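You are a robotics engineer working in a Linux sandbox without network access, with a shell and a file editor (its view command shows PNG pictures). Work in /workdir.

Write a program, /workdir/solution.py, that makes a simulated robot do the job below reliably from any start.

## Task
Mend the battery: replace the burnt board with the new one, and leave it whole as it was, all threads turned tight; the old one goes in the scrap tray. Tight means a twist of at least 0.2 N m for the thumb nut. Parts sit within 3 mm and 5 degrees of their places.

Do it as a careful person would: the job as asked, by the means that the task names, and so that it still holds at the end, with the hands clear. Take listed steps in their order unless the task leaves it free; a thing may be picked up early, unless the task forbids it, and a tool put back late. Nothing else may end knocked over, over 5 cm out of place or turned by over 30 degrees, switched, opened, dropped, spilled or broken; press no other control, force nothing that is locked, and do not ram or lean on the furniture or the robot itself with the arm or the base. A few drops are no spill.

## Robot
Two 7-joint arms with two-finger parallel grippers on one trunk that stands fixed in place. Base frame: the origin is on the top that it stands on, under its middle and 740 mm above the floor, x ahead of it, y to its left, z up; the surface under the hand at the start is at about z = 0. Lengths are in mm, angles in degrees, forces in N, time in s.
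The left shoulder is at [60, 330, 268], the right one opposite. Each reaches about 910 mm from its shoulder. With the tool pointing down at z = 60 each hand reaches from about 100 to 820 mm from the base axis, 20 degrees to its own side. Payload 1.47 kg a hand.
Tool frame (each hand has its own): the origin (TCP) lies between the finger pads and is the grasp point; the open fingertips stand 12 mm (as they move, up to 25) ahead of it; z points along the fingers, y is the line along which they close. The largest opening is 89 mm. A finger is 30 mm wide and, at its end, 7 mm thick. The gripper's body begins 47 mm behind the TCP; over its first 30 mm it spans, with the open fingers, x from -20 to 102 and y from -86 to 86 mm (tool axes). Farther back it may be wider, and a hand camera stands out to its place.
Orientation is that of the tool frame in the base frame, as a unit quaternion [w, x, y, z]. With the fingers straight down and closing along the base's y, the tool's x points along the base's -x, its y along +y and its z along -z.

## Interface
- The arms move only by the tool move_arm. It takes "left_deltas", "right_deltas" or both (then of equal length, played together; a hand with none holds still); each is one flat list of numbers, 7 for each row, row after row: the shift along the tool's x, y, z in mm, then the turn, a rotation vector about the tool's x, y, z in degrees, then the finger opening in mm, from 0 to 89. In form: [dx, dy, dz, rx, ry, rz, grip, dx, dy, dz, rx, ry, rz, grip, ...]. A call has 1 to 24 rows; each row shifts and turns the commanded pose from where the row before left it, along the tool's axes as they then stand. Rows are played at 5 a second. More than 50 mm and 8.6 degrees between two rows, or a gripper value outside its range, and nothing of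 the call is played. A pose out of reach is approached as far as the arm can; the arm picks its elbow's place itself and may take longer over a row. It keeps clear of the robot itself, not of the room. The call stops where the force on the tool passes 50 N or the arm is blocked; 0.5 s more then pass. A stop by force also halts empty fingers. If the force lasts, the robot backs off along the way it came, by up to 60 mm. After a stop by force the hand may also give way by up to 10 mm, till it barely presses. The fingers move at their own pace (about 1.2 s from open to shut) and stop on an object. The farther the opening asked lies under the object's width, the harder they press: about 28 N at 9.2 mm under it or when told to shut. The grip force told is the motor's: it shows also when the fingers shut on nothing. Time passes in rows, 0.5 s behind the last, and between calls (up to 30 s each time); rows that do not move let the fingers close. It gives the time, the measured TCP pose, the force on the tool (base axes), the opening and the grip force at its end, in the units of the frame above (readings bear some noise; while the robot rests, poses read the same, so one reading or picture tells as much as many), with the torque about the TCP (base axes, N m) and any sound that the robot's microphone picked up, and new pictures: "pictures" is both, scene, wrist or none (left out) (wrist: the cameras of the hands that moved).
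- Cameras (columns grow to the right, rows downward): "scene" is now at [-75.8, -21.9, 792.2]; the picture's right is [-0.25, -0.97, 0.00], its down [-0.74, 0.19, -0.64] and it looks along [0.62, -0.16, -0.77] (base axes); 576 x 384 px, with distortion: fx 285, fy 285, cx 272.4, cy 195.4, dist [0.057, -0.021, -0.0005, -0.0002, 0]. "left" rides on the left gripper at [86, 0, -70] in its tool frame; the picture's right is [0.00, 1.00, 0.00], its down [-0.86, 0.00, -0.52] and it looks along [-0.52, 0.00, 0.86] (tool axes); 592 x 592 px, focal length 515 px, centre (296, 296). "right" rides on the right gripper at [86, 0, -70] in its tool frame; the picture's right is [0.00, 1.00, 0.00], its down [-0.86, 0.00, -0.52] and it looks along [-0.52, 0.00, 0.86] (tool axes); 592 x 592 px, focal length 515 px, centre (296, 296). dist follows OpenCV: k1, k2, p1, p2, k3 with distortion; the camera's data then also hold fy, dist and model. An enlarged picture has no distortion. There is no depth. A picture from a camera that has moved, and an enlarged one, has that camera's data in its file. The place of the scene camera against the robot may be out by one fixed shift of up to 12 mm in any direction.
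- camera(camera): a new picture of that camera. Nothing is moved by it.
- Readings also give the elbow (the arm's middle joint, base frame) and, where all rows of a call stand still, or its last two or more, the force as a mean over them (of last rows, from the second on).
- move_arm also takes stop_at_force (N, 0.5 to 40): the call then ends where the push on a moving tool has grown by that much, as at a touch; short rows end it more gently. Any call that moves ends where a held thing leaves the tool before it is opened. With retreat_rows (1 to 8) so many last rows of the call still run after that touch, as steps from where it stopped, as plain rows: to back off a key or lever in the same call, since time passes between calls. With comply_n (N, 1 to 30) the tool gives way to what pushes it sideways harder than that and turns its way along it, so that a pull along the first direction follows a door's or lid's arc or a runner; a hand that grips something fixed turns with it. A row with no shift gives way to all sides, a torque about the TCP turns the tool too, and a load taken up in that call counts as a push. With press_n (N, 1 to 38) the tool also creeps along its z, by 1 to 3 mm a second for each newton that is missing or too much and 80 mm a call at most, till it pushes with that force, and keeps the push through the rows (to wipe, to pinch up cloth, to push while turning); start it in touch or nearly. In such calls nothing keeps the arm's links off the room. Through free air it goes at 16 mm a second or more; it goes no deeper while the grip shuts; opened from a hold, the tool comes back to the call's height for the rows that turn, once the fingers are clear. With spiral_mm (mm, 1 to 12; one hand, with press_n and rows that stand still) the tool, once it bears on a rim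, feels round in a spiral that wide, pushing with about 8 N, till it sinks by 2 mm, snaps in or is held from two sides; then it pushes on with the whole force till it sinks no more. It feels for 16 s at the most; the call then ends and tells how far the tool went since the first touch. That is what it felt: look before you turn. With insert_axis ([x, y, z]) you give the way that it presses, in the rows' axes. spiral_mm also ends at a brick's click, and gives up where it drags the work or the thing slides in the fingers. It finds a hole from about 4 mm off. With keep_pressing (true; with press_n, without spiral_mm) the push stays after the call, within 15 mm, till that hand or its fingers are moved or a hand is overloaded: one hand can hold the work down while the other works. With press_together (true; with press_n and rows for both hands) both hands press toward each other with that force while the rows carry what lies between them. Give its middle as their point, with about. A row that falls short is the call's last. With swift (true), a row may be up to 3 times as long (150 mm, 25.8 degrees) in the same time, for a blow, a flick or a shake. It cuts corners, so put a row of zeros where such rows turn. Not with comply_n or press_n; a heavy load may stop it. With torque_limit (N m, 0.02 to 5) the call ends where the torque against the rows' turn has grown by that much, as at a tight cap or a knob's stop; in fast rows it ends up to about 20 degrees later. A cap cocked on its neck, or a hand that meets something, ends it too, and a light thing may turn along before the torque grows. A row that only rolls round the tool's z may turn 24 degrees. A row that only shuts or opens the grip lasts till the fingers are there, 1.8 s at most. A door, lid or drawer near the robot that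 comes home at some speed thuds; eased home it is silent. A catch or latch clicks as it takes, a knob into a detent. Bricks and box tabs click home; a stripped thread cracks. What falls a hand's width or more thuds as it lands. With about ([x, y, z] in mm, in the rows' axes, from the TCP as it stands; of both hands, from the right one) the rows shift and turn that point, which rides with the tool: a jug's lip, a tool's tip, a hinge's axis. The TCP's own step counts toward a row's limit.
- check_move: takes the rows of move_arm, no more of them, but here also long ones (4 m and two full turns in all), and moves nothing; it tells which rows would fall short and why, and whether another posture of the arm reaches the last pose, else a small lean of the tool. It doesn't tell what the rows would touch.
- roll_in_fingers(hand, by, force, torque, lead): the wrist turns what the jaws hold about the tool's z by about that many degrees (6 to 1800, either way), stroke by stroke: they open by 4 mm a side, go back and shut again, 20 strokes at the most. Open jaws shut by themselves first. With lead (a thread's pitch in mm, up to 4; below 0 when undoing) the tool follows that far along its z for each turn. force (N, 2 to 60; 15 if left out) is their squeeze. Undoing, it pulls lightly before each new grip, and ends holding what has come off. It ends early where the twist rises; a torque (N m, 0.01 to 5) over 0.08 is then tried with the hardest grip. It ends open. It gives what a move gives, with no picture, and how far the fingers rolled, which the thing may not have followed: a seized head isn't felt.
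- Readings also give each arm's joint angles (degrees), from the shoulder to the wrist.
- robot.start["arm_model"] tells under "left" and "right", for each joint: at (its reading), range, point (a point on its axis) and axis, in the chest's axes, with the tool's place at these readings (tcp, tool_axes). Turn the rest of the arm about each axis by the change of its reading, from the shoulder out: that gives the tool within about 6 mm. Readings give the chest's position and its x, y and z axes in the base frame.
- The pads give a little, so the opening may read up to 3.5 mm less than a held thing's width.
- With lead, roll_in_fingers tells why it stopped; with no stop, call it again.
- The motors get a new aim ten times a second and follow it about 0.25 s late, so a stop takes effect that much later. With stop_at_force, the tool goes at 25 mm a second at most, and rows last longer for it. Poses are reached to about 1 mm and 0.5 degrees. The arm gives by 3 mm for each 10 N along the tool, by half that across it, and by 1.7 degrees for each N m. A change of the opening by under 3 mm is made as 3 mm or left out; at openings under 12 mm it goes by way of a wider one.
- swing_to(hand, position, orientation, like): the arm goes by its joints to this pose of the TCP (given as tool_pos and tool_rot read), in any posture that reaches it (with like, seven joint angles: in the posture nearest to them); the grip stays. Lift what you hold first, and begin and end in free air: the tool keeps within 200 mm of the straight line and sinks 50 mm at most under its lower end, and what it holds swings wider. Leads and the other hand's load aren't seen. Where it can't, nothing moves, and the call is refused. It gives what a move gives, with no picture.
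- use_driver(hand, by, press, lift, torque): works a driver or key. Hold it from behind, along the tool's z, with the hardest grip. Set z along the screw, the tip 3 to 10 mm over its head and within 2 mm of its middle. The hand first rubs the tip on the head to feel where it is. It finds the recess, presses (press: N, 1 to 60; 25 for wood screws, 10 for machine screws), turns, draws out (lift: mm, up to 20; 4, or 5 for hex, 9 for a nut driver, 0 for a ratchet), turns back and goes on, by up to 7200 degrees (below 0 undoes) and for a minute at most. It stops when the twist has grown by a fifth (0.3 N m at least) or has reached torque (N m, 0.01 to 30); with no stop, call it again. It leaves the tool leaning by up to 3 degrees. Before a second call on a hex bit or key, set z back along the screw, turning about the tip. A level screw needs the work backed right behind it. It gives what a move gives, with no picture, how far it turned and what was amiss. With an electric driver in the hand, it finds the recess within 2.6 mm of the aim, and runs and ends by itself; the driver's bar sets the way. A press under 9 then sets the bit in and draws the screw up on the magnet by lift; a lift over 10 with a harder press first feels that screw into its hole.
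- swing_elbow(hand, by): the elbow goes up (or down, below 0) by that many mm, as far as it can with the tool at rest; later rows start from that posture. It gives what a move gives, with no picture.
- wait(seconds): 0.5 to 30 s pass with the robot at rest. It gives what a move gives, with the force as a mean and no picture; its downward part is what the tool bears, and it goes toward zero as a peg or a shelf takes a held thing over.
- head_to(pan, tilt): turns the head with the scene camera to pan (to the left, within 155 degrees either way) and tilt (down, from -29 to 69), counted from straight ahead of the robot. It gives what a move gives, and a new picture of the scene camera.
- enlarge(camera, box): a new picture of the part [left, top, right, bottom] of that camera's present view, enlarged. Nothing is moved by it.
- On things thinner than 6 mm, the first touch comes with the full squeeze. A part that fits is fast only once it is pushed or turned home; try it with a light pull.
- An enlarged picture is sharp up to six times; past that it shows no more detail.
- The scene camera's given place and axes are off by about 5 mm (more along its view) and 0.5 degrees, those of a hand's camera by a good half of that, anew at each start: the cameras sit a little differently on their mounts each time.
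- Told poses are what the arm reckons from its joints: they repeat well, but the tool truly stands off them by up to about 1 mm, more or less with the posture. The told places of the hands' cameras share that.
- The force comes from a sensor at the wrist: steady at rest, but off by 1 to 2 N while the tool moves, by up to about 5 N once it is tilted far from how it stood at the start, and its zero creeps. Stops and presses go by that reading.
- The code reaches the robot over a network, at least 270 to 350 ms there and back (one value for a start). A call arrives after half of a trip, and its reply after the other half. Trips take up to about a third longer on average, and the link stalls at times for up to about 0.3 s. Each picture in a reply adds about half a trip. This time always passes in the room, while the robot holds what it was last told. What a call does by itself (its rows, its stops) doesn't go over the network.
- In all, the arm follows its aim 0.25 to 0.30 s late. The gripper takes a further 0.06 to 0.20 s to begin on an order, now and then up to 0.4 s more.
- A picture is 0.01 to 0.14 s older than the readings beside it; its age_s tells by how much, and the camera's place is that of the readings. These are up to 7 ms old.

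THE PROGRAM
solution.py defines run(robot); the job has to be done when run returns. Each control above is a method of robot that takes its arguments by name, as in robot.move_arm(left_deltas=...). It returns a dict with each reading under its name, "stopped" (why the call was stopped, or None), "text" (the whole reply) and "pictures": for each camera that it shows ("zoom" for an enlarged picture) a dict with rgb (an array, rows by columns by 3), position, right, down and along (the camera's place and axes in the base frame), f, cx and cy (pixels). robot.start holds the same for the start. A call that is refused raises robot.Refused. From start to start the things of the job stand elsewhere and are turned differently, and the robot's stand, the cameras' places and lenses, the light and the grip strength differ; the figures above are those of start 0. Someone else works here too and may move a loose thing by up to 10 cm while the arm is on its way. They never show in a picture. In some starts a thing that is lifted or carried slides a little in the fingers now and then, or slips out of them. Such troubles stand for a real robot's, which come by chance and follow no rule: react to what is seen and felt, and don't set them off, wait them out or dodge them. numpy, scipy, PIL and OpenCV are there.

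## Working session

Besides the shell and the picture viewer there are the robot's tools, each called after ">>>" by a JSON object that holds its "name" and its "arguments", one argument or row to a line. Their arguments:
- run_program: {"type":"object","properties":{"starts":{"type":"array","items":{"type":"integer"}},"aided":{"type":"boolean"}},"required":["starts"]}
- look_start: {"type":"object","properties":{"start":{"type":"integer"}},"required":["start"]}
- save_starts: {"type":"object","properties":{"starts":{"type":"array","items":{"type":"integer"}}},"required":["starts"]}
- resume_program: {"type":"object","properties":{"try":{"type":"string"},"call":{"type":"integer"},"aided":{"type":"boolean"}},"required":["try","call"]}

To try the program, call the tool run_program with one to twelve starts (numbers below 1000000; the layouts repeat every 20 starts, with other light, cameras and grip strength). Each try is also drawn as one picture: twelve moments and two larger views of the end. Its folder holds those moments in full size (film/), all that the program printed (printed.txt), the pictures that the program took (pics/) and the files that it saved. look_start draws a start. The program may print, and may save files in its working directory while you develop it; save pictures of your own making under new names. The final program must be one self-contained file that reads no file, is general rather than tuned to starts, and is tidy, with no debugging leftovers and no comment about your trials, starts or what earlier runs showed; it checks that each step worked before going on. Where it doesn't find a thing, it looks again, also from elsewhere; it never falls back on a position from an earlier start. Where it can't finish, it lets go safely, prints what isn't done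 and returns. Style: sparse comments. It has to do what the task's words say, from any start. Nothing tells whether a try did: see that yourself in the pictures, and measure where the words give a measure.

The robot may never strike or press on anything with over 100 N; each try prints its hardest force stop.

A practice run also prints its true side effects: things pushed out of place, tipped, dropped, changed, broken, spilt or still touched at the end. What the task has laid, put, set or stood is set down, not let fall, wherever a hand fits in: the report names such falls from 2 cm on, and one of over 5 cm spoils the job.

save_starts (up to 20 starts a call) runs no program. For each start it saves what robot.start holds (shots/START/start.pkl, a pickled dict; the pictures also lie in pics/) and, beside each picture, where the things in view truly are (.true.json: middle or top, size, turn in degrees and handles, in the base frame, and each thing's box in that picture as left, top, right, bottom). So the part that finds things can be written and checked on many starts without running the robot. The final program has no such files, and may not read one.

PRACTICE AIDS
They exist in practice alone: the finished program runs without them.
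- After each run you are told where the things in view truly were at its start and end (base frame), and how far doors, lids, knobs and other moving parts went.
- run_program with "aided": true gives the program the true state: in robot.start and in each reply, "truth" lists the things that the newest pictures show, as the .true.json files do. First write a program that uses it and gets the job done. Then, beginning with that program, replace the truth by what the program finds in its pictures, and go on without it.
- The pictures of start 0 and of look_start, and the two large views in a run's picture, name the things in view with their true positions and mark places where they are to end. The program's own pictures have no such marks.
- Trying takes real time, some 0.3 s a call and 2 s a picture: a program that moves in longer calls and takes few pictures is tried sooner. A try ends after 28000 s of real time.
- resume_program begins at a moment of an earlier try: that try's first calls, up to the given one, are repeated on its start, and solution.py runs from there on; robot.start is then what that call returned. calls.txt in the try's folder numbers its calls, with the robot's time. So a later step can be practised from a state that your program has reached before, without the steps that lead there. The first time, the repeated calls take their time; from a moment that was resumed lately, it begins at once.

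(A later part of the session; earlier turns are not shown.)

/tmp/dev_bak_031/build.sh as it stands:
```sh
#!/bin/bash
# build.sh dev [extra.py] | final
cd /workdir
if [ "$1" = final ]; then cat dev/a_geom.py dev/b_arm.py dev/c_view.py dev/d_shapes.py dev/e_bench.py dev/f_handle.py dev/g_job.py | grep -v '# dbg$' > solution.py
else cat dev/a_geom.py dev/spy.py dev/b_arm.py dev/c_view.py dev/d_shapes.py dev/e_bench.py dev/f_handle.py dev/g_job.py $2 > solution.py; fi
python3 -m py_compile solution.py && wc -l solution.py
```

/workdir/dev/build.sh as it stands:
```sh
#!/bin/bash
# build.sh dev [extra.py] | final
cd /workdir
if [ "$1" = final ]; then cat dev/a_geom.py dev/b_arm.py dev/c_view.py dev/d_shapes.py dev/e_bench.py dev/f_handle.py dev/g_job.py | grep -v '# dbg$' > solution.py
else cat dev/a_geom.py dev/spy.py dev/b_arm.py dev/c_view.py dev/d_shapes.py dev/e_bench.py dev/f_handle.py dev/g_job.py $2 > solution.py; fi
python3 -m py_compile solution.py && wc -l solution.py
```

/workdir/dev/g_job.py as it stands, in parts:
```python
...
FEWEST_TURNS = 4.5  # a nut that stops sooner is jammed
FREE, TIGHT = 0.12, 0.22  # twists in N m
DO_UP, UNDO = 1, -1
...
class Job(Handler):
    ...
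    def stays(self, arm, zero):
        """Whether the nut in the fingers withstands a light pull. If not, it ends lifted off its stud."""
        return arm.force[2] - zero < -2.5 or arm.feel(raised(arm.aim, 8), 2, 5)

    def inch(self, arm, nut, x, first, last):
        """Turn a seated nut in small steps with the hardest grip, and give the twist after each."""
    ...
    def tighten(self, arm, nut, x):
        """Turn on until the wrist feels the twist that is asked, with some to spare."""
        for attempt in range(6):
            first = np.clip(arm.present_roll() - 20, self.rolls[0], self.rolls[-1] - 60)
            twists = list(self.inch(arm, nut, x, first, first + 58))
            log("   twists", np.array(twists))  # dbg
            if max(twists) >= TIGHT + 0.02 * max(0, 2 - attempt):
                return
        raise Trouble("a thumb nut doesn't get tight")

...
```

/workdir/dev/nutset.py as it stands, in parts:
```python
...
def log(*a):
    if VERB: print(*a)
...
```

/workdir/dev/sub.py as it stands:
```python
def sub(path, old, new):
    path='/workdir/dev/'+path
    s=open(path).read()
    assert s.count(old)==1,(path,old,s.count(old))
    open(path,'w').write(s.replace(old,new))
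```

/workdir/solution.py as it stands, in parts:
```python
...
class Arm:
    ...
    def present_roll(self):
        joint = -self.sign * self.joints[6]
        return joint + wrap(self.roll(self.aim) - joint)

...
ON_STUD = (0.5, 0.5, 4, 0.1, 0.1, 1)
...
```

```bash
cd /workdir; grep "UNDO\|ROLL\|roll_" runs/035_start221/log.txt | cut -c1-500; grep -n "T (thumbn\|T .*thumbn\|UNDO" runs/035_start221/log.txt | grep -o "thumbn[^)]*\|UNDO" | tr '\n' ' '
```

```text
UNDO (158.5, -90.5) [ 0.07  0.05  0.06  0.02  0.05  0.09  0.05  0.02  0.06 -0.06  0.01 -0.01  0.    0.07 -0.03  0.05  0.14  0.09] [-73.0, -70.0]
UNDO (159.2, 49.8) [ 0.   -0.03 -0.09  0.07 -0.02  0.11  0.13  0.13  0.16  0.16  0.2   0.17  0.05  0.13  0.16  0.1   0.06  0.14] [-70.0, -70.0]
#49 roll_ R {'by': 90, 'force': 60, 'torque': 0.4, 'lead': 1.0} t956 n0 g p[159.4,49.4,97.3] yaw-16.6 tilt0.2 q[61,-2,13,143,1,38,91] F[0.1,0.0,0.1] Mz-0.01 gap38.9/0 fingers rolled: 90.0 / strokes: 2
ROLL t_grip_force: 0.0
UNDO (159.2, 49.8) [-0.05  0.04  0.05  0.05 -0.1  -0.1   0.05  0.03  0.07  0.16  0.16  0.08  0.23  0.19  0.14  0.12  0.07  0.02] [-64.0, -70.0]
thumbn,[159,-91,79],-70,0 thumbn,[159,-90,79],-70,0 thumbn,[159,50,79],-73,0 UNDO thumbn,[159,50,79],-72,0 thumbn,[159,50,79],-71,0 thumbn,[159,50,79],-70,0 UNDO thumbn,[159,50,79],-69,0 thumbn,[159,50,79],-68,0 thumbn,[159,50,79],-67,0 thumbn,[159,50,79],-66,0 thumbn,[159,50,79],-65,0 thumbn,[159,50,79],-64,0 UNDO 
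```

```bash
cd /workdir; awk '/^#/{match($0,/Mz[-0-9.]*/); m=substr($0,RSTART+2,RLENGTH-2); match($0,/yaw[-0-9.]*/); y=substr($0,RSTART+3,RLENGTH-3); match($0,/gap[0-9.]*/); g=substr($0,RSTART+3,RLENGTH-3); printf "%s/%s/%s ", y, m, g} /thumbn,\[159,50/{match($0,/50,79\],[-0-9]*/); printf "<%s> ", substr($0,RSTART+7,RLENGTH-7)} /UNDO/{print "\n"}' runs/035_start221/log.txt; echo; echo as delivered / tightening in 034; sed -n '/== take off a thumb/,/loose/p' runs/034_start221/log.txt | head -60 | awk '/^#/{match($0,/Mz[-0-9.]*/); m=substr($0,RSTART+2,RLENGTH-2); printf "%s ", m} /thumbn/{match($0,/thumbn[^)]*/); printf "<%s> ", substr($0,RSTART+7,RLENGTH-7)}'; echo; sed -n '/^#26[89] /,/^#324 /p' runs/034_start221/log.txt | awk '/^#/{match($0,/Mz[-0-9.]*/); m=substr($0,RSTART+2,RLENGTH-2); printf "%s ", m} /thumbn/{match($0,/thumbn[^)]*/); printf "<%s> ", substr($0,RSTART+7,RLENGTH-7)}'
```

```text
47.6/0.00/35.6 47.6/-0.01/35.6 47.6/-0.02/35.6 47.6/-0.02/35.6 47.5/-0.02/25.9 48.4/-0.09/25.9 49.9/-0.07/25.9 50.9/-0.08/25.9 51.8/-0.04/25.9 52.7/-0.07/25.9 53.7/-0.11/25.9 54.8/-0.07/25.6 55.8/-0.04/25.6 56.7/-0.08/25.6 57.8/0.04/25.6 58.9/-0.03/25.6 <-73> 59.9/-0.01/25.6 60.7/-0.02/25.2 61.7/-0.09/25.2 62.6/0.01/25.2 63.5/-0.07/25.2 64.5/-0.16/25.2 65.6/-0.11/25.2 

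65.8/-0.02/36.4 65.8/-0.01/36.4 55.5/-0.01/36.4 55.5/-0.02/36.4 55.5/-0.02/36.4 55.5/-0.03/36.4 55.5/-0.01/25.6 56.5/-0.03/25.6 57.4/0.00/25.6 58.4/0.06/25.2 59.3/-0.10/25.2 60.1/-0.01/25.2 61.4/-0.14/25.2 62.2/-0.16/25.2 63.3/-0.16/25.2 <-72> 64.1/-0.19/25.2 65.3/-0.19/25.2 65.9/-0.23/25.2 67.2/-0.20/25.2 <-71> 68.0/-0.08/25.2 69.2/-0.16/25.6 70.2/-0.19/25.6 <-70> 71.0/-0.13/25.6 72.3/-0.09/25.6 73.2/-0.17/25.6 

-16.6/-0.01/38.9 -16.6/-0.01/35.6 55.2/0.00/35.6 55.1/-0.02/35.6 55.1/-0.01/35.6 55.1/-0.01/35.6 55.2/-0.07/25.9 56.3/0.04/25.6 57.2/-0.05/25.6 58.5/-0.06/25.6 59.2/-0.06/25.6 60.7/0.09/25.6 61.3/0.09/25.6 62.3/-0.06/25.2 63.3/-0.04/25.2 64.2/-0.08/25.2 65.2/-0.17/25.2 66.0/-0.17/25.2 <-69> 66.9/-0.09/25.2 68.0/-0.24/25.2 68.9/-0.20/25.2 <-68> 70.0/-0.15/25.2 <-67> 71.0/-0.13/25.2 <-66> 72.0/-0.08/25.2 <-65> 73.2/-0.03/25.2 <-64> 

73.3/0.00/35.6 73.3/-0.01/35.6 
as delivered / tightening in 034
0.01  0.00  0.00 -0.01 0.00 0.01 0.00 -0.02 -0.14 <[160,50,79],-87,0> -0.15 <[160,50,79],-83,0> -0.10 <[160,50,80],-79,0> 0.01 <[160,50,80],-75,0> 0.05 <[160,50,80],-71,0> 0.01 <[160,50,80],-67,0> 0.00 <[160,50,80],-63,0> 0.00 <[160,50,80],-59,0> -0.01 <[160,50,80],-55,0> 0.01 <[160,50,80],-51,0>  0.00  0.00 0.00 0.01 0.01 0.01 0.03 0.00 -0.19 -0.15 <[160,-90,79],-87,0> -0.16 <[160,-90,79],-83,0> -0.11 <[160,-90,80],-79,0> -0.07 <[160,-90,80],-75,0> 0.02 <[160,-90,80],-71,0> 0.00 <[160,-90,80],-67,0> 
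0.00 <[159,49,80],-179,0> 0.01 0.08 <[159,49,80],-58,0> -0.02 -0.01 <[159,49,79],-70,0> -0.01 0.00 -0.01 0.02 0.06 0.18 0.23 0.16 0.12 0.07 <[159,49,79],-71,0> 0.06 0.00 0.14 0.24 0.16 0.13 0.11 0.00 -0.01 -0.08 0.09 0.21 0.17 0.13 0.14 <[159,49,79],-72,0> 0.06 0.05 -0.02 0.15 0.21 0.21 0.18 0.13 0.06 0.01 -0.01 -0.06 0.25 0.16 <[159,49,79],-73,0> 0.13 0.11 0.09 0.06 0.07 0.19 0.27 0.16 0.13 0.10 0.10 0.03 -0.01 
```

```bash
cd /workdir/dev; python3 - <<'EOF'
from sub import sub
f='g_job.py'
sub(f,'FREE, TIGHT = 0.12, 0.22  # twists in N m','FREE, TIGHT, AMPLE = 0.12, 0.22, 0.28  # twists in N m')
sub(f,'''        """Turn on until the wrist feels the twist that is asked, with some to spare."""
        for attempt in range(6):
            first = np.clip(arm.present_roll() - 20, self.rolls[0], self.rolls[-1] - 60)
            twists = list(self.inch(arm, nut, x, first, first + 58))
            log("   twists", np.array(twists))  # dbg
            if max(twists) >= TIGHT + 0.02 * max(0, 2 - attempt):
                return
''','''        """Turn on until the wrist feels the twist that is asked, with as much to spare as the grip gives."""
        twists = []
        for wanted in [AMPLE] * 3 + [TIGHT] * 5:
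            first = np.clip(arm.present_roll() - 20, self.rolls[0], self.rolls[-1] - 60)
            twists += self.inch(arm, nut, x, first, first + 58)
            log("   twists", np.array(twists[-14:]))  # dbg
            if max(twists) >= wanted:
                return
''')
EOF
cd ..
dev/build.sh final; awk 'length>120{print FILENAME": "FNR": "length": "$0}' solution.py; python3 -m pyflakes solution.py 2>&1 | head; grep -n "log(\|show(\|Spy\|truth" solution.py; grep -n "^$" solution.py | awk -F: 'NR>2 && $1==p+1 && p==q+1{print "3 blanks at", $1} {q=p; p=$1}'; tail -c 200 solution.py | od -c | tail -3
```

```text
1655 solution.py
solution.py: 340: 121:             "yellow": ramp((np.minimum(r, g) - b) / top, 0.12, 0.25) * ramp(g / r, 0.55, 0.65) * ramp(r / g, 0.85, 0.95),
solution.py: 677: 124:     return ndimage.map_coordinates(np.float32(values), np.moveaxis((points - GROUND[0, 0])[..., :2] / CELL, -1, 0), order=1)
solution.py: 825: 122:         return min((z for z in self.levels(thing) if self.has_level(thing, z, p)), key=lambda z: abs(z - p[2]), default=0)
solution.py: 884: 125:         fingers = apply(T, lattice((-FINGER_HALF, FINGER_HALF), np.outer((-1, 1), np.add((0, 10), grip.opening / 2)).ravel(),
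python3.13: No module named pyflakes
0000260   y   .   "   )  \n                   j   o   b   .   w   i   t
0000300   h   d   r   a   w   (   )  \n
0000310
```

```bash
cd /workdir; ls; cat dev/build.sh; awk 'length>120 {print FILENAME": "FNR": "$0}' dev/[a-g]_*.py | grep -v '# dbg'
```

```text
__pycache__
dev
pics
runs
shots
solution.py
start0
tmp
#!/bin/bash
# build.sh dev [extra.py] | final
cd /workdir
if [ "$1" = final ]; then cat dev/a_geom.py dev/b_arm.py dev/c_view.py dev/d_shapes.py dev/e_bench.py dev/f_handle.py dev/g_job.py | grep -v '# dbg$' > solution.py
else cat dev/a_geom.py dev/spy.py dev/b_arm.py dev/c_view.py dev/d_shapes.py dev/e_bench.py dev/f_handle.py dev/g_job.py $2 > solution.py; fi
python3 -m py_compile solution.py && wc -l solution.py
dev/c_view.py: 33:             "yellow": ramp((np.minimum(r, g) - b) / top, 0.12, 0.25) * ramp(g / r, 0.55, 0.65) * ramp(r / g, 0.85, 0.95),
dev/e_bench.py: 42:     return ndimage.map_coordinates(np.float32(values), np.moveaxis((points - GROUND[0, 0])[..., :2] / CELL, -1, 0), order=1)
dev/e_bench.py: 190:         return min((z for z in self.levels(thing) if self.has_level(thing, z, p)), key=lambda z: abs(z - p[2]), default=0)
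dev/e_bench.py: 249:         fingers = apply(T, lattice((-FINGER_HALF, FINGER_HALF), np.outer((-1, 1), np.add((0, 10), grip.opening / 2)).ravel(),
```

```bash
cd /workdir; sed -n 1,560p solution.py
```

```text
"""Replace the burnt board of the scooter pack and close the pack again."""
import contextlib
import copy
import itertools
from collections import namedtuple
from functools import cache, partial
from operator import itemgetter

import cv2
import numpy as np
from scipy import ndimage
from scipy.optimize import least_squares
from scipy.spatial.transform import Rotation

X, Y, Z = np.eye(3)
by_cost = itemgetter(0)


class Trouble(Exception):
    """A step cannot be finished."""


class Bump(Trouble):
    """An arm has met something in what was thought to be free air."""


class Missing(Trouble):
    """A thing is not where it was thought to be."""

    def __init__(self, thing):
        super().__init__(f"the {thing.name} is not to be found")
        self.thing = thing


# ---------------------------------------------------------------- geometry

def pose(p=(0, 0, 0), turn=(0, 0, 0)):
    """Rigid transform from a shift in mm and a rotation vector in degrees."""
    T = np.eye(4)
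    T[:3, :3] = Rotation.from_rotvec(np.array(turn, float), degrees=True).as_matrix()
    T[:3, 3] = p
    return T


def flat(x, y, z, yaw):
    return pose((x, y, z), (0, 0, yaw))


def inv(T):
    return np.linalg.inv(T)


def apply(T, points):
    return np.asarray(points) @ T[:3, :3].T + T[:3, 3]


def raised(T, dz):
    return pose((0, 0, dz)) @ T


def backed(T, distance):
    return T @ pose((0, 0, -distance))


def at_height(T, z):
    return raised(T, z - T[2, 3])


def turn_of(T):
    return Rotation.from_matrix(T[:3, :3]).as_rotvec(degrees=True)


def yaw_of(T):
    return np.degrees(np.arctan2(T[1, 0], T[0, 0]))


def tilt_of(T):
    return np.degrees(np.arccos(min(1.0, abs(T[2, 2]))))


def wrap(angle):
    return (angle + 180) % 360 - 180


def norm(v):
    return np.linalg.norm(v, axis=-1)


def unit(v):
    return v / norm(v)[..., None]


def apart(A, B):
    """Distance and angle between two poses."""
    D = inv(A) @ B
    return norm(D[:3, 3]), norm(turn_of(D))


def line(A, B, step=40.0, turn=8.0):
    """Poses on the straight way from A (left out) to B."""
    spin = turn_of(inv(A) @ B)
    n = int(max(1, np.ceil(norm(B[:3, 3] - A[:3, 3]) / step), np.ceil(norm(spin) / turn)))
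    poses = []
    for t in np.arange(1, n + 1) / n:
        T = A @ pose(turn=spin * t)
        T[:3, 3] = A[:3, 3] + t * (B[:3, 3] - A[:3, 3])
        poses.append(T)
    return poses


def through(start, stations, step=40.0):
    return [T for A, B in zip([start] + stations, stations) if max(apart(A, B)) > 0.01 for T in line(A, B, step)]


def nearest(poses, T):
    return min(poses, key=lambda other: norm(other[:3, 3] - T[:3, 3]))


def lattice(xs, ys, zs):
    return np.array(list(itertools.product(xs, ys, zs)), float)
# ---------------------------------------------------------------- arms

TIP = 24.5  # fingertips ahead of the TCP at a narrow opening
FINGER_HALF = 15.0
WRIST_BACK, WRIST_OFFSET = 247.0, 76.0
REACH = (152.0, 643.0)  # from the shoulder to the wrist centre
ROLL_STEP = 23.9
WIDE, AJAR = 89.0, 60.0


def grip_pose(turn, height, lean=0.0, shift=0.0):
    """Tool pose in a thing's frame, with the fingers' lowest edge at this height. Leaning lifts the camera."""
    corner = FINGER_HALF * np.sin(np.radians(lean))
    return backed(pose(turn=(0, 0, turn)) @ pose((corner + shift, 0, height + abs(corner)), (180, 0, 0))
                  @ pose(turn=(0, lean, 0)), TIP)


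class Arm:
    """One arm. `tool` is its measured pose, `aim` the commanded one, `grip` how it holds `held`."""

    def __init__(self, robot, side):
        self.robot, self.side = robot, side
        self.sign = 1 if side == "left" else -1
        self.shoulder = np.add(robot.start["chest position"], robot.start["arm_model"][side]["point"][0])
        self.mount = np.eye(4)
        self.held = self.grip = None
        self.read(robot.start)
        self.aim = self.first_tool = self.tool
        self.opening = WIDE

    def read(self, reply):
        w, x, y, z = reply[self.side + "_tool_rot"]
        self.tool = pose(reply[self.side + "_tool_pos"], Rotation.from_quat([x, y, z, w]).as_rotvec(degrees=True))
        self.force = np.array(reply[self.side + "_force"])
        self.twist = reply[self.side + "_moment"][2]
        self.gap = reply[self.side + "_finger_gap"]
        self.joints = reply[self.side + "_joint angles"]
        self.elbow = np.array(reply[self.side + "_elbow"])

    def check_hold(self):
        thing = self.held
        if thing:
            thing.pose = self.tool @ inv(self.grip.pose)
            if self.gap < self.grip.width - 4:
                self.held = None
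                raise Missing(thing)

    def look(self):
        reply = self.robot.move_arm(**self.rows([self.aim], [self.opening]), pictures="wrist")
        self.read(reply)
        self.check_hold()
        return View(reply["pictures"][self.side], self)

    def outward(self, p, axis):
        v = p - WRIST_BACK * axis - self.shoulder
        return unit(v - (v @ axis) * axis)

    def stretch(self, T):
        p, axis = T[:3, 3], T[:3, 2]
        return norm(p - WRIST_BACK * axis - WRIST_OFFSET * self.outward(p, axis) - self.shoulder)

    def roll(self, T):
        """Angle of the last joint about the tool's z, with the elbow up."""
        out = self.outward(T[:3, 3], T[:3, 2])
        return np.degrees(np.arctan2(np.cross(out, T[:3, 0]) @ T[:3, 2], out @ T[:3, 0]))

    def present_roll(self):
        joint = -self.sign * self.joints[6]
        return joint + wrap(self.roll(self.aim) - joint)

    def posed(self, p, roll, axis=-Z):
        p = np.asarray(p, float)
        out = self.outward(p, axis)
        T = pose(p)
        T[:3, :3] = np.column_stack([out, np.cross(axis, out), axis])
        return T @ pose(turn=(0, 0, roll))

    def sweep(self, start, roll, goal, bend):
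        """Stations that keep the last joint within its range; with bend 1 they circle the shoulder."""
        a, b = start[:3, 3] - self.shoulder, goal[:3, 3] - self.shoulder
        bearing = np.arctan2(a[1], a[0])
        swing = np.radians(wrap(np.degrees(np.arctan2(b[1], b[0]) - bearing)))
        count = int(np.clip(max(norm(b - a) / 70, abs(self.roll(goal) - roll) / 32), 0, 7)) + 1
        stations = []
        for t in np.arange(1, count + 1) / count:
            straight = a + t * (b - a)
            radius, angle = (1 - t) * norm(a[:2]) + t * norm(b[:2]), bearing + t * swing
            circling = np.array([radius * np.cos(angle), radius * np.sin(angle), straight[2]])
            stations.append(self.posed(self.shoulder + straight + bend * (circling - straight),
                                       (1 - t) * roll + t * self.roll(goal),
                                       unit((1 - t) * start[:3, 2] + t * goal[:3, 2])))
        return stations

    def reckon(self, joints):
        """The tool's pose at these joint angles."""
        model, T = self.robot.start["arm_model"][self.side], np.eye(4)
        points = np.add(model["point"], self.robot.start["chest position"])
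        for point, axis, angle in zip(points, np.array(model["axis"]), np.subtract(joints, model["at"])):
            T = T @ pose(point, axis * angle) @ pose(-point)
        return T @ self.first_tool

    def tuck(self):
        """Draw the hand up and in by the forearm and the wrist alone, so that the elbow stays where it is."""
        def sprawl(joints):
            T = self.reckon(joints)
            p = T[:3, 3] - self.shoulder
            return np.hypot(norm(p[:2]) - 250, p[2] - 330) + tilt_of(T)

        q = self.joints
        postures = [[*q[:3], elbow, q[4], wrist, q[6]] for elbow in range(35, 120, 5) for wrist in range(90, 170, 10)]
        for joints in sorted(postures, key=sprawl)[:24:4]:
            T = self.reckon(joints)
            x, y, z, w = Rotation.from_matrix(T[:3, :3]).as_quat().tolist()
            with contextlib.suppress(self.robot.Refused):
                self.read(self.robot.swing_to(hand=self.side, position=T[:3, 3].tolist(), orientation=[w, x, y, z],
                                              like=joints))
                self.aim = self.tool
                return

    def lift_elbow(self):
        """The elbow wanders aside as the hand turns; bring it back up."""
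        across = unit(np.cross(Z, backed(self.tool, WRIST_BACK)[:3, 3] - self.shoulder))
        if abs((self.elbow - self.shoulder) @ across) > 100:
            with contextlib.suppress(self.robot.Refused):
                self.read(self.robot.swing_elbow(hand=self.side, by=300))

    def rows(self, poses, openings):
        rows = []
        for last, T, opening in zip([self.aim] + poses, poses, openings):
            D = inv(last) @ T
            rows += [*D[:3, 3], *turn_of(D), opening]
        return {self.side + "_deltas": [round(float(v), 4) for v in rows]}

    def can_follow(self, stations):
        picks = np.unique(np.linspace(0, len(stations) - 1, 24).round().astype(int))
        try:
            reply = self.robot.check_move(**self.rows([stations[i] for i in picks], [self.opening] * 24))
        except self.robot.Refused:
            return False
        return "fall short" not in reply["text"]

    def play(self, poses, openings=None, **options):
        """Follow the poses, one a row. Returns why the arm stopped early, or None."""
        openings = openings or [self.opening] * len(poses)
        for i in range(0, len(poses), 24):
            start, part = self.aim, poses[i:i + 24]
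            reply = self.robot.move_arm(**self.rows(part, openings[i:]), **options)
            self.read(reply)
            self.aim, self.opening = part[-1], openings[i + len(part) - 1]
            stopped = reply["stopped"] or (apart(self.tool, self.aim)[0] > 12 and "it fell short")
            if stopped:
                on_line = "row's line" in stopped
                self.aim = nearest(through(start, part, 0.1), self.tool) if on_line else self.tool
            self.check_hold()
            if stopped:
                return stopped
        return None

    def follow(self, stations):
        """Pass the stations in free air and come to rest at the last. When stopped, back off."""
        poses = [self.aim] + through(self.aim, stations)
        stopped = self.play(poses[1:] + stations[-1:])
        if stopped:
            reached = np.argmin([sum(apart(T, self.tool)) for T in poses])
            self.play(through(self.aim, poses[max(0, reached - 2):max(1, reached)][::-1]))
            raise Bump(f"the {self.side} arm was stopped ({stopped})")

    def settle(self, T):
        """Come to rest at T, and make up for what the joints lag behind."""
        self.follow([T])
        for _ in range(3):
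            shift, turn = apart(self.tool, T)
            if shift > 0.5 or turn > 0.4:
                self.follow([T @ inv(self.tool) @ self.aim])

    def feel(self, T, step=1.5, force=4):
        """Move to T in short rows. Returns whether a touch ended it."""
        return bool(self.play(line(self.aim, T, step), stop_at_force=force))

    def rest(self, rows=2):
        self.play([self.aim] * rows)

    def fingers(self, opening):
        self.opening = opening
        self.rest(1)


# ---------------------------------------------------------------- pictures

def ramp(value, low, high):
    return np.clip((value - low) / (high - low), 0, 1)


class View:
    """One picture with its camera, its colour classes and what the fingers hide."""

    def __init__(self, picture, arm=None):
        self.told = pose(picture["position"])
        self.told[:3, :3] = Rotation.from_matrix(
            np.column_stack([picture[k] for k in ("right", "down", "along")])).as_matrix()
        self.arm = arm
        if arm:
            self.tool, self.gap = arm.tool, arm.gap
        self.focal = np.array([picture["f"], picture.get("fy", picture["f"])])
        self.middle = np.array([picture["cx"], picture["cy"]]) - 0.5
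        self.dist = picture.get("dist", np.zeros(5))
        self.rgb = cv2.GaussianBlur(np.float32(picture["rgb"]), (0, 0), 0.6)
        self.layers = self.classify()
        self.layers["covered"] = np.zeros(self.rgb.shape[:2], np.float32)
        self.layers["roof"] = np.full(self.rgb.shape[:2], -1000, np.float32)

    def classify(self):
        r, g, b = np.moveaxis(self.rgb, 2, 0) + 4
        top, low = np.maximum(np.maximum(r, g), b), np.minimum(np.minimum(r, g), b)
        green = ramp((g - np.maximum(r, (r + 3 * b) / 4)) / top, 0.08, 0.16) * ramp(top, 30, 45)
        level = np.median(g[green > 0.9]) if (green > 0.9).mean() > 0.03 else 115.0
        plain = 1 - ramp((top - low) / top, 0.2, 0.32)
        return {
            "green": green,
            "yellow": ramp((np.minimum(r, g) - b) / top, 0.12, 0.25) * ramp(g / r, 0.55, 0.65) * ramp(r / g, 0.85, 0.95),
            "blue": ramp((b - g) / top, 0.06, 0.16) * ramp((b - r) / top, 0.1, 0.2),
            "red": ramp((r - g) / top, 0.3, 0.45) * ramp((b - g) / top, -0.16, -0.1),
            "grey": plain * ramp(g / level, 0.8, 1.0),
            "light": g / level,
            "warm": cv2.morphologyEx(((r + g) / 2 - b) / level, cv2.MORPH_CLOSE, np.ones((5, 5))),
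            "bluish": (b - g) / level,
            "reddish": (r - g) / level,
            "slate": -(abs(r - g) + g / 2) / level,
        }

    @property
    def camera(self):
        return self.told @ self.arm.mount if self.arm else self.told

    def project(self, points):
        p = apply(inv(self.camera), points)
        xy = p[..., :2] / np.maximum(p[..., 2:], 1.0)
        rr = np.minimum((xy ** 2).sum(-1, keepdims=True), 2.0)
        return xy * (1 + self.dist[0] * rr + self.dist[1] * rr ** 2) * self.focal + self.middle

    def shadow(self, points, margin):
        """The pixels that the body spanned by the points takes up, with a margin that may be below 0."""
        mask = np.zeros_like(self.layers["covered"])
        ahead = apply(inv(self.camera), points)[:, 2] > 10
        if ahead.any():
            outline = cv2.convexHull(np.int32(self.project(points[ahead]).clip(-9999, 9999)))
            cv2.fillConvexPoly(mask, outline, 1.0)
            cv2.polylines(mask, [outline], True, float(margin > 0), 2 * abs(margin))
        return mask

    def changed(self, **layers):
        view = copy.copy(self)
        view.layers = dict(self.layers, **layers)
        return view

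    def behind(self, points):
        return self.changed(covered=np.maximum(self.layers["covered"], self.shadow(points, 4)))

    def under(self, roof, opening):
        """This view without what lies beneath a level roof, unless it shows through the opening."""
        hides = self.shadow(roof, 4) > self.shadow(opening, -4)
        return self.changed(roof=np.where(hides, roof[0, 2] - 4, self.layers["roof"]))

    def without_label(self, corners):
        """This view with a yellow label dulled, but not what lies on it."""
        inside = (self.shadow(corners, 6) > 0) & (self.layers["yellow"] > 0.1)
        if inside.sum() < 20:
            return self
        paper = np.uint8(inside & (norm(self.rgb - np.median(self.rgb[inside], axis=0)) < 45))
        rest = 1 - cv2.dilate(cv2.morphologyEx(paper, cv2.MORPH_CLOSE, np.ones((9, 9))), np.ones((2, 2)))
        return self.changed(yellow=self.layers["yellow"] * rest, warm=self.layers["warm"] * rest)

    def in_sight(self, points, margin=2):
        pixels = self.project(points)
        seen = (pixels >= margin).all(-1) & (pixels <= np.array(self.rgb.shape[1::-1]) - 1 - margin).all(-1)
        seen &= (self.read("covered", pixels) < 0.5) & (self.read("roof", pixels) < points[..., 2])
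        if self.arm:
            eye = apply(inv(self.tool), self.camera[:3, 3])
            ray = apply(inv(self.tool), points) - eye
            ahead, across = np.maximum(ray[..., 2], 1e-3), np.maximum(-ray[..., 0], 1e-3)
            enters = (eye[0] - FINGER_HALF - 3) / across
            leaves = np.minimum(np.minimum((eye[0] + FINGER_HALF + 3) / across, (TIP + 1 - eye[2]) / ahead), 1)
            between = abs(eye[1] + leaves * ray[..., 1]) < self.gap / 2 - 2
            beside = abs(eye[1] + enters * ray[..., 1]) > self.gap / 2 + 17 - 0.3 * (eye[2] + enters * ahead)
            seen &= (leaves < enters) | between | beside
        return seen

    def read(self, layer, pixels):
        if layer.startswith("not "):
            return 1 - self.read(layer[4:], pixels)
        return ndimage.map_coordinates(self.layers[layer], [pixels[..., 1], pixels[..., 0]], order=1, mode="nearest")


# ---------------------------------------------------------------- shapes

# A patch is a level set of points that should show one colour. A rim is the edge of a face, across
# which a layer of the picture falls; where the side wall shows beside the face, it is sought `drop`
# lower, or not at all. Bumps are parts that stand up and may hide a rim.
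Patch = namedtuple("Patch", "colour weight points")
Rim = namedtuple("Rim", "layer drop points normals up", defaults=[Z])
Shape = namedtuple("Shape", "symmetry patches rims bumps", defaults=[()])


def patch(colour, weight, xs, ys, z):
    return Patch(colour, weight, lattice(xs, ys, [z]))


def rectangle(x, y, length, width, z, step=4.0):
    points, normals = [], []
    for normal, along, out, span in ((X, Y, length, width), (Y, X, width, length)):
        for sign, t in itertools.product((-1, 1), np.linspace(-0.45, 0.45, max(2, int(span / step)))):
            points.append((x, y, z) + sign * normal * out / 2 + along * span * t)
            normals.append(sign * normal)
    return np.array(points), np.array(normals)


def circle(x, y, radius, z, count, hole=False):
    angles = np.arange(count) * 2 * np.pi / count
    spokes = np.column_stack([np.cos(angles), np.sin(angles), np.zeros(count)])
    return (x, y, z) + radius * spokes, -spokes if hole else spokes


def border(colour, weight, length, width, z, step):
    return Patch(colour, weight, rectangle(0, 0, length, width, z, step)[0])


def moved(rims, T):
    return [Rim(layer, drop, apply(T, points), normals @ T[:3, :3].T, T[:3, :3] @ up)
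            for layer, drop, points, normals, up in rims]


PACK_TOP, HATCH_TOP, STUD_TOP, BOARD_SEAT, TRAY_FLOOR = 68.0, 72.0, 80.0, 50.0, 4.0
BAY_X, STUDS_X = 30.0, (-40.0, 100.0)
PACK_ROOF = lattice((-130, 130), (-45, 45), [PACK_TOP])
BAY_MOUTH = lattice((BAY_X - 51, BAY_X + 51), (-29, 29), [PACK_TOP])
LABEL = lattice((-123.6, -64.8), (-25.3, 25.3), [PACK_TOP])
LEAFLET_SLOPE = np.tan(np.radians(30))

NUT = Shape(0, [
    Patch("yellow", 2, circle(0, 0, 8.5, 15, 12)[0]),
    Patch("not yellow", 1, circle(0, 0, 24, 8, 16)[0]),
], [
    Rim("warm", None, *circle(0, 0, 12.3, 15, 48)),
    Rim("light", 0, *circle(0, 0, 3.2, 15, 24, hole=True)),
])
HELD_NUT = NUT._replace(rims=[Rim("warm", 0, *circle(0, 0, 12.0, 15, 48)), NUT.rims[1]])
UPTURNED_NUT = NUT._replace(rims=[Rim("warm", None, *circle(0, 0, 12.3, 10.8, 48)), NUT.rims[1]])
STANDING_NUT = Shape(360, [
    patch("yellow", 1, (-3, 0, 3), (-3, 3), 25),
    patch("yellow", 1, (-3, 3), (-9, 9), 21.5),
    patch("yellow", 1, [7.7], (-3, 0, 3), 19.5),
    patch("not yellow", 1, [-8], (-3, 0, 3), 21),
    patch("not yellow", 1, (-8.5, 8.5), (-10, 10), 20),
    NUT.patches[1],
], moved([
    Rim("warm", None, *circle(0, 0, 12.5, 5.3, 48)),
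    Rim("warm", None, *circle(0, 0, 12.5, -5.3, 48), -Z),
    Rim("warm", None, *circle(0, 0, 7.2, -9.7, 24), -Z),
    Rim("light", 0, *circle(0, 0, 3.2, 5.3, 16, hole=True)),
    Rim("light", 0, *circle(0, 0, 3.2, -9.7, 16, hole=True), -Z),
], pose((0, 0, 12.7), (0, -90, 0))) + [
    Rim("warm", 0, lattice(range(-4, 5, 2), [13.2 * side], [15]), np.tile(side * Y, (5, 1))) for side in (-1, 1)
])
HATCH = Shape(180, [
    border("grey", 2, 160, 66, 4, 12),
    patch("grey", 1, (-50, -40, 40, 50), (-18, 0, 18), 4),
    border("not grey", 3, 180, 85, 2, 12),
], [
    Rim("light", None, *rectangle(0, 0, 170.3, 76.3, 4)),
    Rim("light", 0, *circle(-70, 0, 3.9, 4, 16, hole=True)),
    Rim("light", 0, *circle(70, 0, 3.9, 4, 16, hole=True)),
])
BOARD = Shape(360, [
    border("blue", 2, 86, 44, 2, 10),
    patch("yellow", 1, (38, 42), (7, 13, 19), 8),
    border("not blue", 2, 112, 68, 0, 10),
], [
    Rim("bluish", 2, *rectangle(0, 0, 96, 52, 2, 2.5)),
    Rim("bluish", 0, *circle(-40, 16, 2.6, 2, 10, hole=True)),
    Rim("bluish", 0, *circle(40, -8, 2.6, 2, 10, hole=True)),
], [lattice((-15, 15), (-9, 9), (2, 16)), lattice((35, 45), (3, 25), (2, 9))])
NEW_BOARD = BOARD._replace(patches=BOARD.patches + [
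    patch("grey", 0.7, (-10, 0, 10), (-5.2, -1.7, 1.7, 5.2), 16), border("not red", 0.7, 124, 80, 0, 20)])
BURNT_BOARD = BOARD._replace(patches=BOARD.patches + [patch("not grey", 0.7, (-10, 0, 10), (-5.2, 1.7, 5.2), 16)])
TRAY = Shape(180, [
    border("red", 2, 146, 96, 28, 12),
    border("not red", 1, 182, 132, 15, 12),
], [
    Rim("reddish", None, *rectangle(0, 0, 160, 110, 29)),
])
PACK = Shape(360, [], [
    Rim("warm", 0, *rectangle(-94.2, 0, 58.8, 50.6, PACK_TOP, 2.5)),
    Rim("slate", None, *rectangle(0, 0, 259.8, 89.8, PACK_TOP)),
])
CLOSED_PACK = Shape(360, [
    patch("yellow", 2, (-113, -93, -73), (-17, 0, 17), PACK_TOP),
    patch("not yellow", 1, (-113, -93, -73), (-37, 37), PACK_TOP),
    patch("yellow", 1, np.add.outer(STUDS_X, (-6, 6)).ravel(), (-6, 6), 87),
    patch("grey", 2, np.arange(-15, 80, 15), (-28, -18, 18, 28), HATCH_TOP),
    border("green", 2, 380, 220, 0, 30),
], PACK.rims + moved(HATCH.rims[:1], pose((BAY_X, 0, PACK_TOP)))
   + [rim for x in STUDS_X for rim in moved(NUT.rims, pose((x, 0, HATCH_TOP)))])
OPEN_PACK = Shape(360, [], PACK.rims + [Rim("warm", 0, *rectangle(BAY_X + 54, 0, 6.4, 40.3, PACK_TOP, 2.0))])
LEAFLET = Shape(360, [
    patch("green", 3, np.arange(-200, 201, 25), (-108, -125), 0),
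    patch("green", 2, (-240, -222, 222, 240), (-105, -90, -70), 0),
    patch("grey", 2, np.arange(-200, 201, 25), [-96 + 12 * LEAFLET_SLOPE], 12),
    patch("not green", 1, np.arange(-195, 196, 65), [-96 + 45 * LEAFLET_SLOPE], 45),
    patch("not green", 2, np.arange(-195, 196, 65), [-96 + 245 * LEAFLET_SLOPE], 245),
    patch("yellow", 1, (-175, -168, -38, -30), [-96 + 76 * LEAFLET_SLOPE], 76),
    patch("yellow", 0.5, (87, 97), [-96 + 58 * LEAFLET_SLOPE], 58),
], [])


# ---------------------------------------------------------------- finding and measuring

def evidence(views, colour, points):
    """+1 where the points show this colour, -1 where they don't, 0 where no view has them."""
    seen = [view.in_sight(points) for view in views]
    votes = np.array([(2 * view.read(colour, view.project(points)) - 1) * s for view, s in zip(views, seen)])
    mean = votes.sum(0) / np.maximum(np.sum(seen, axis=0), 1)
    mat = {"green": 1, "not green": -1}.get(colour, 0)
    return np.where((mat * votes).max(0) > 0.8, mat, mean)  # mat that one view shows may be hidden in the others


def likeness(shape, views, T):
    return np.average([evidence(views, p.colour, apply(T, p.points)).mean() for p in shape.patches],
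                      weights=[p.weight for p in shape.patches])


def search(shape, views, centre, radius, z=0.0, step=4.0, within=None, yaws=None):
    """The most likely level pose at height z around centre, and its likeness from -1 to 1."""
    pad = int(max(norm(p.points[:, :2]).max() for p in shape.patches) / step) + 2
    inner = 2 * int(radius / step) + 1
    axis = (np.arange(inner + 2 * pad) - pad - inner // 2) * step
    grid = np.stack(np.meshgrid(centre[0] + axis, centre[1] + axis, [z], indexing="ij"), -1)[:, :, 0]
    maps = [np.float32(evidence(views, p.colour, grid + Z * p.points[0, 2]) * p.weight / len(p.points))
            for p in shape.patches]
    barred = 0 if within is None else 100 * ~within(grid[pad:-pad, pad:-pad])
    best, turn = (-np.inf, None), min(10.0, np.degrees(2.0 / pad))
```

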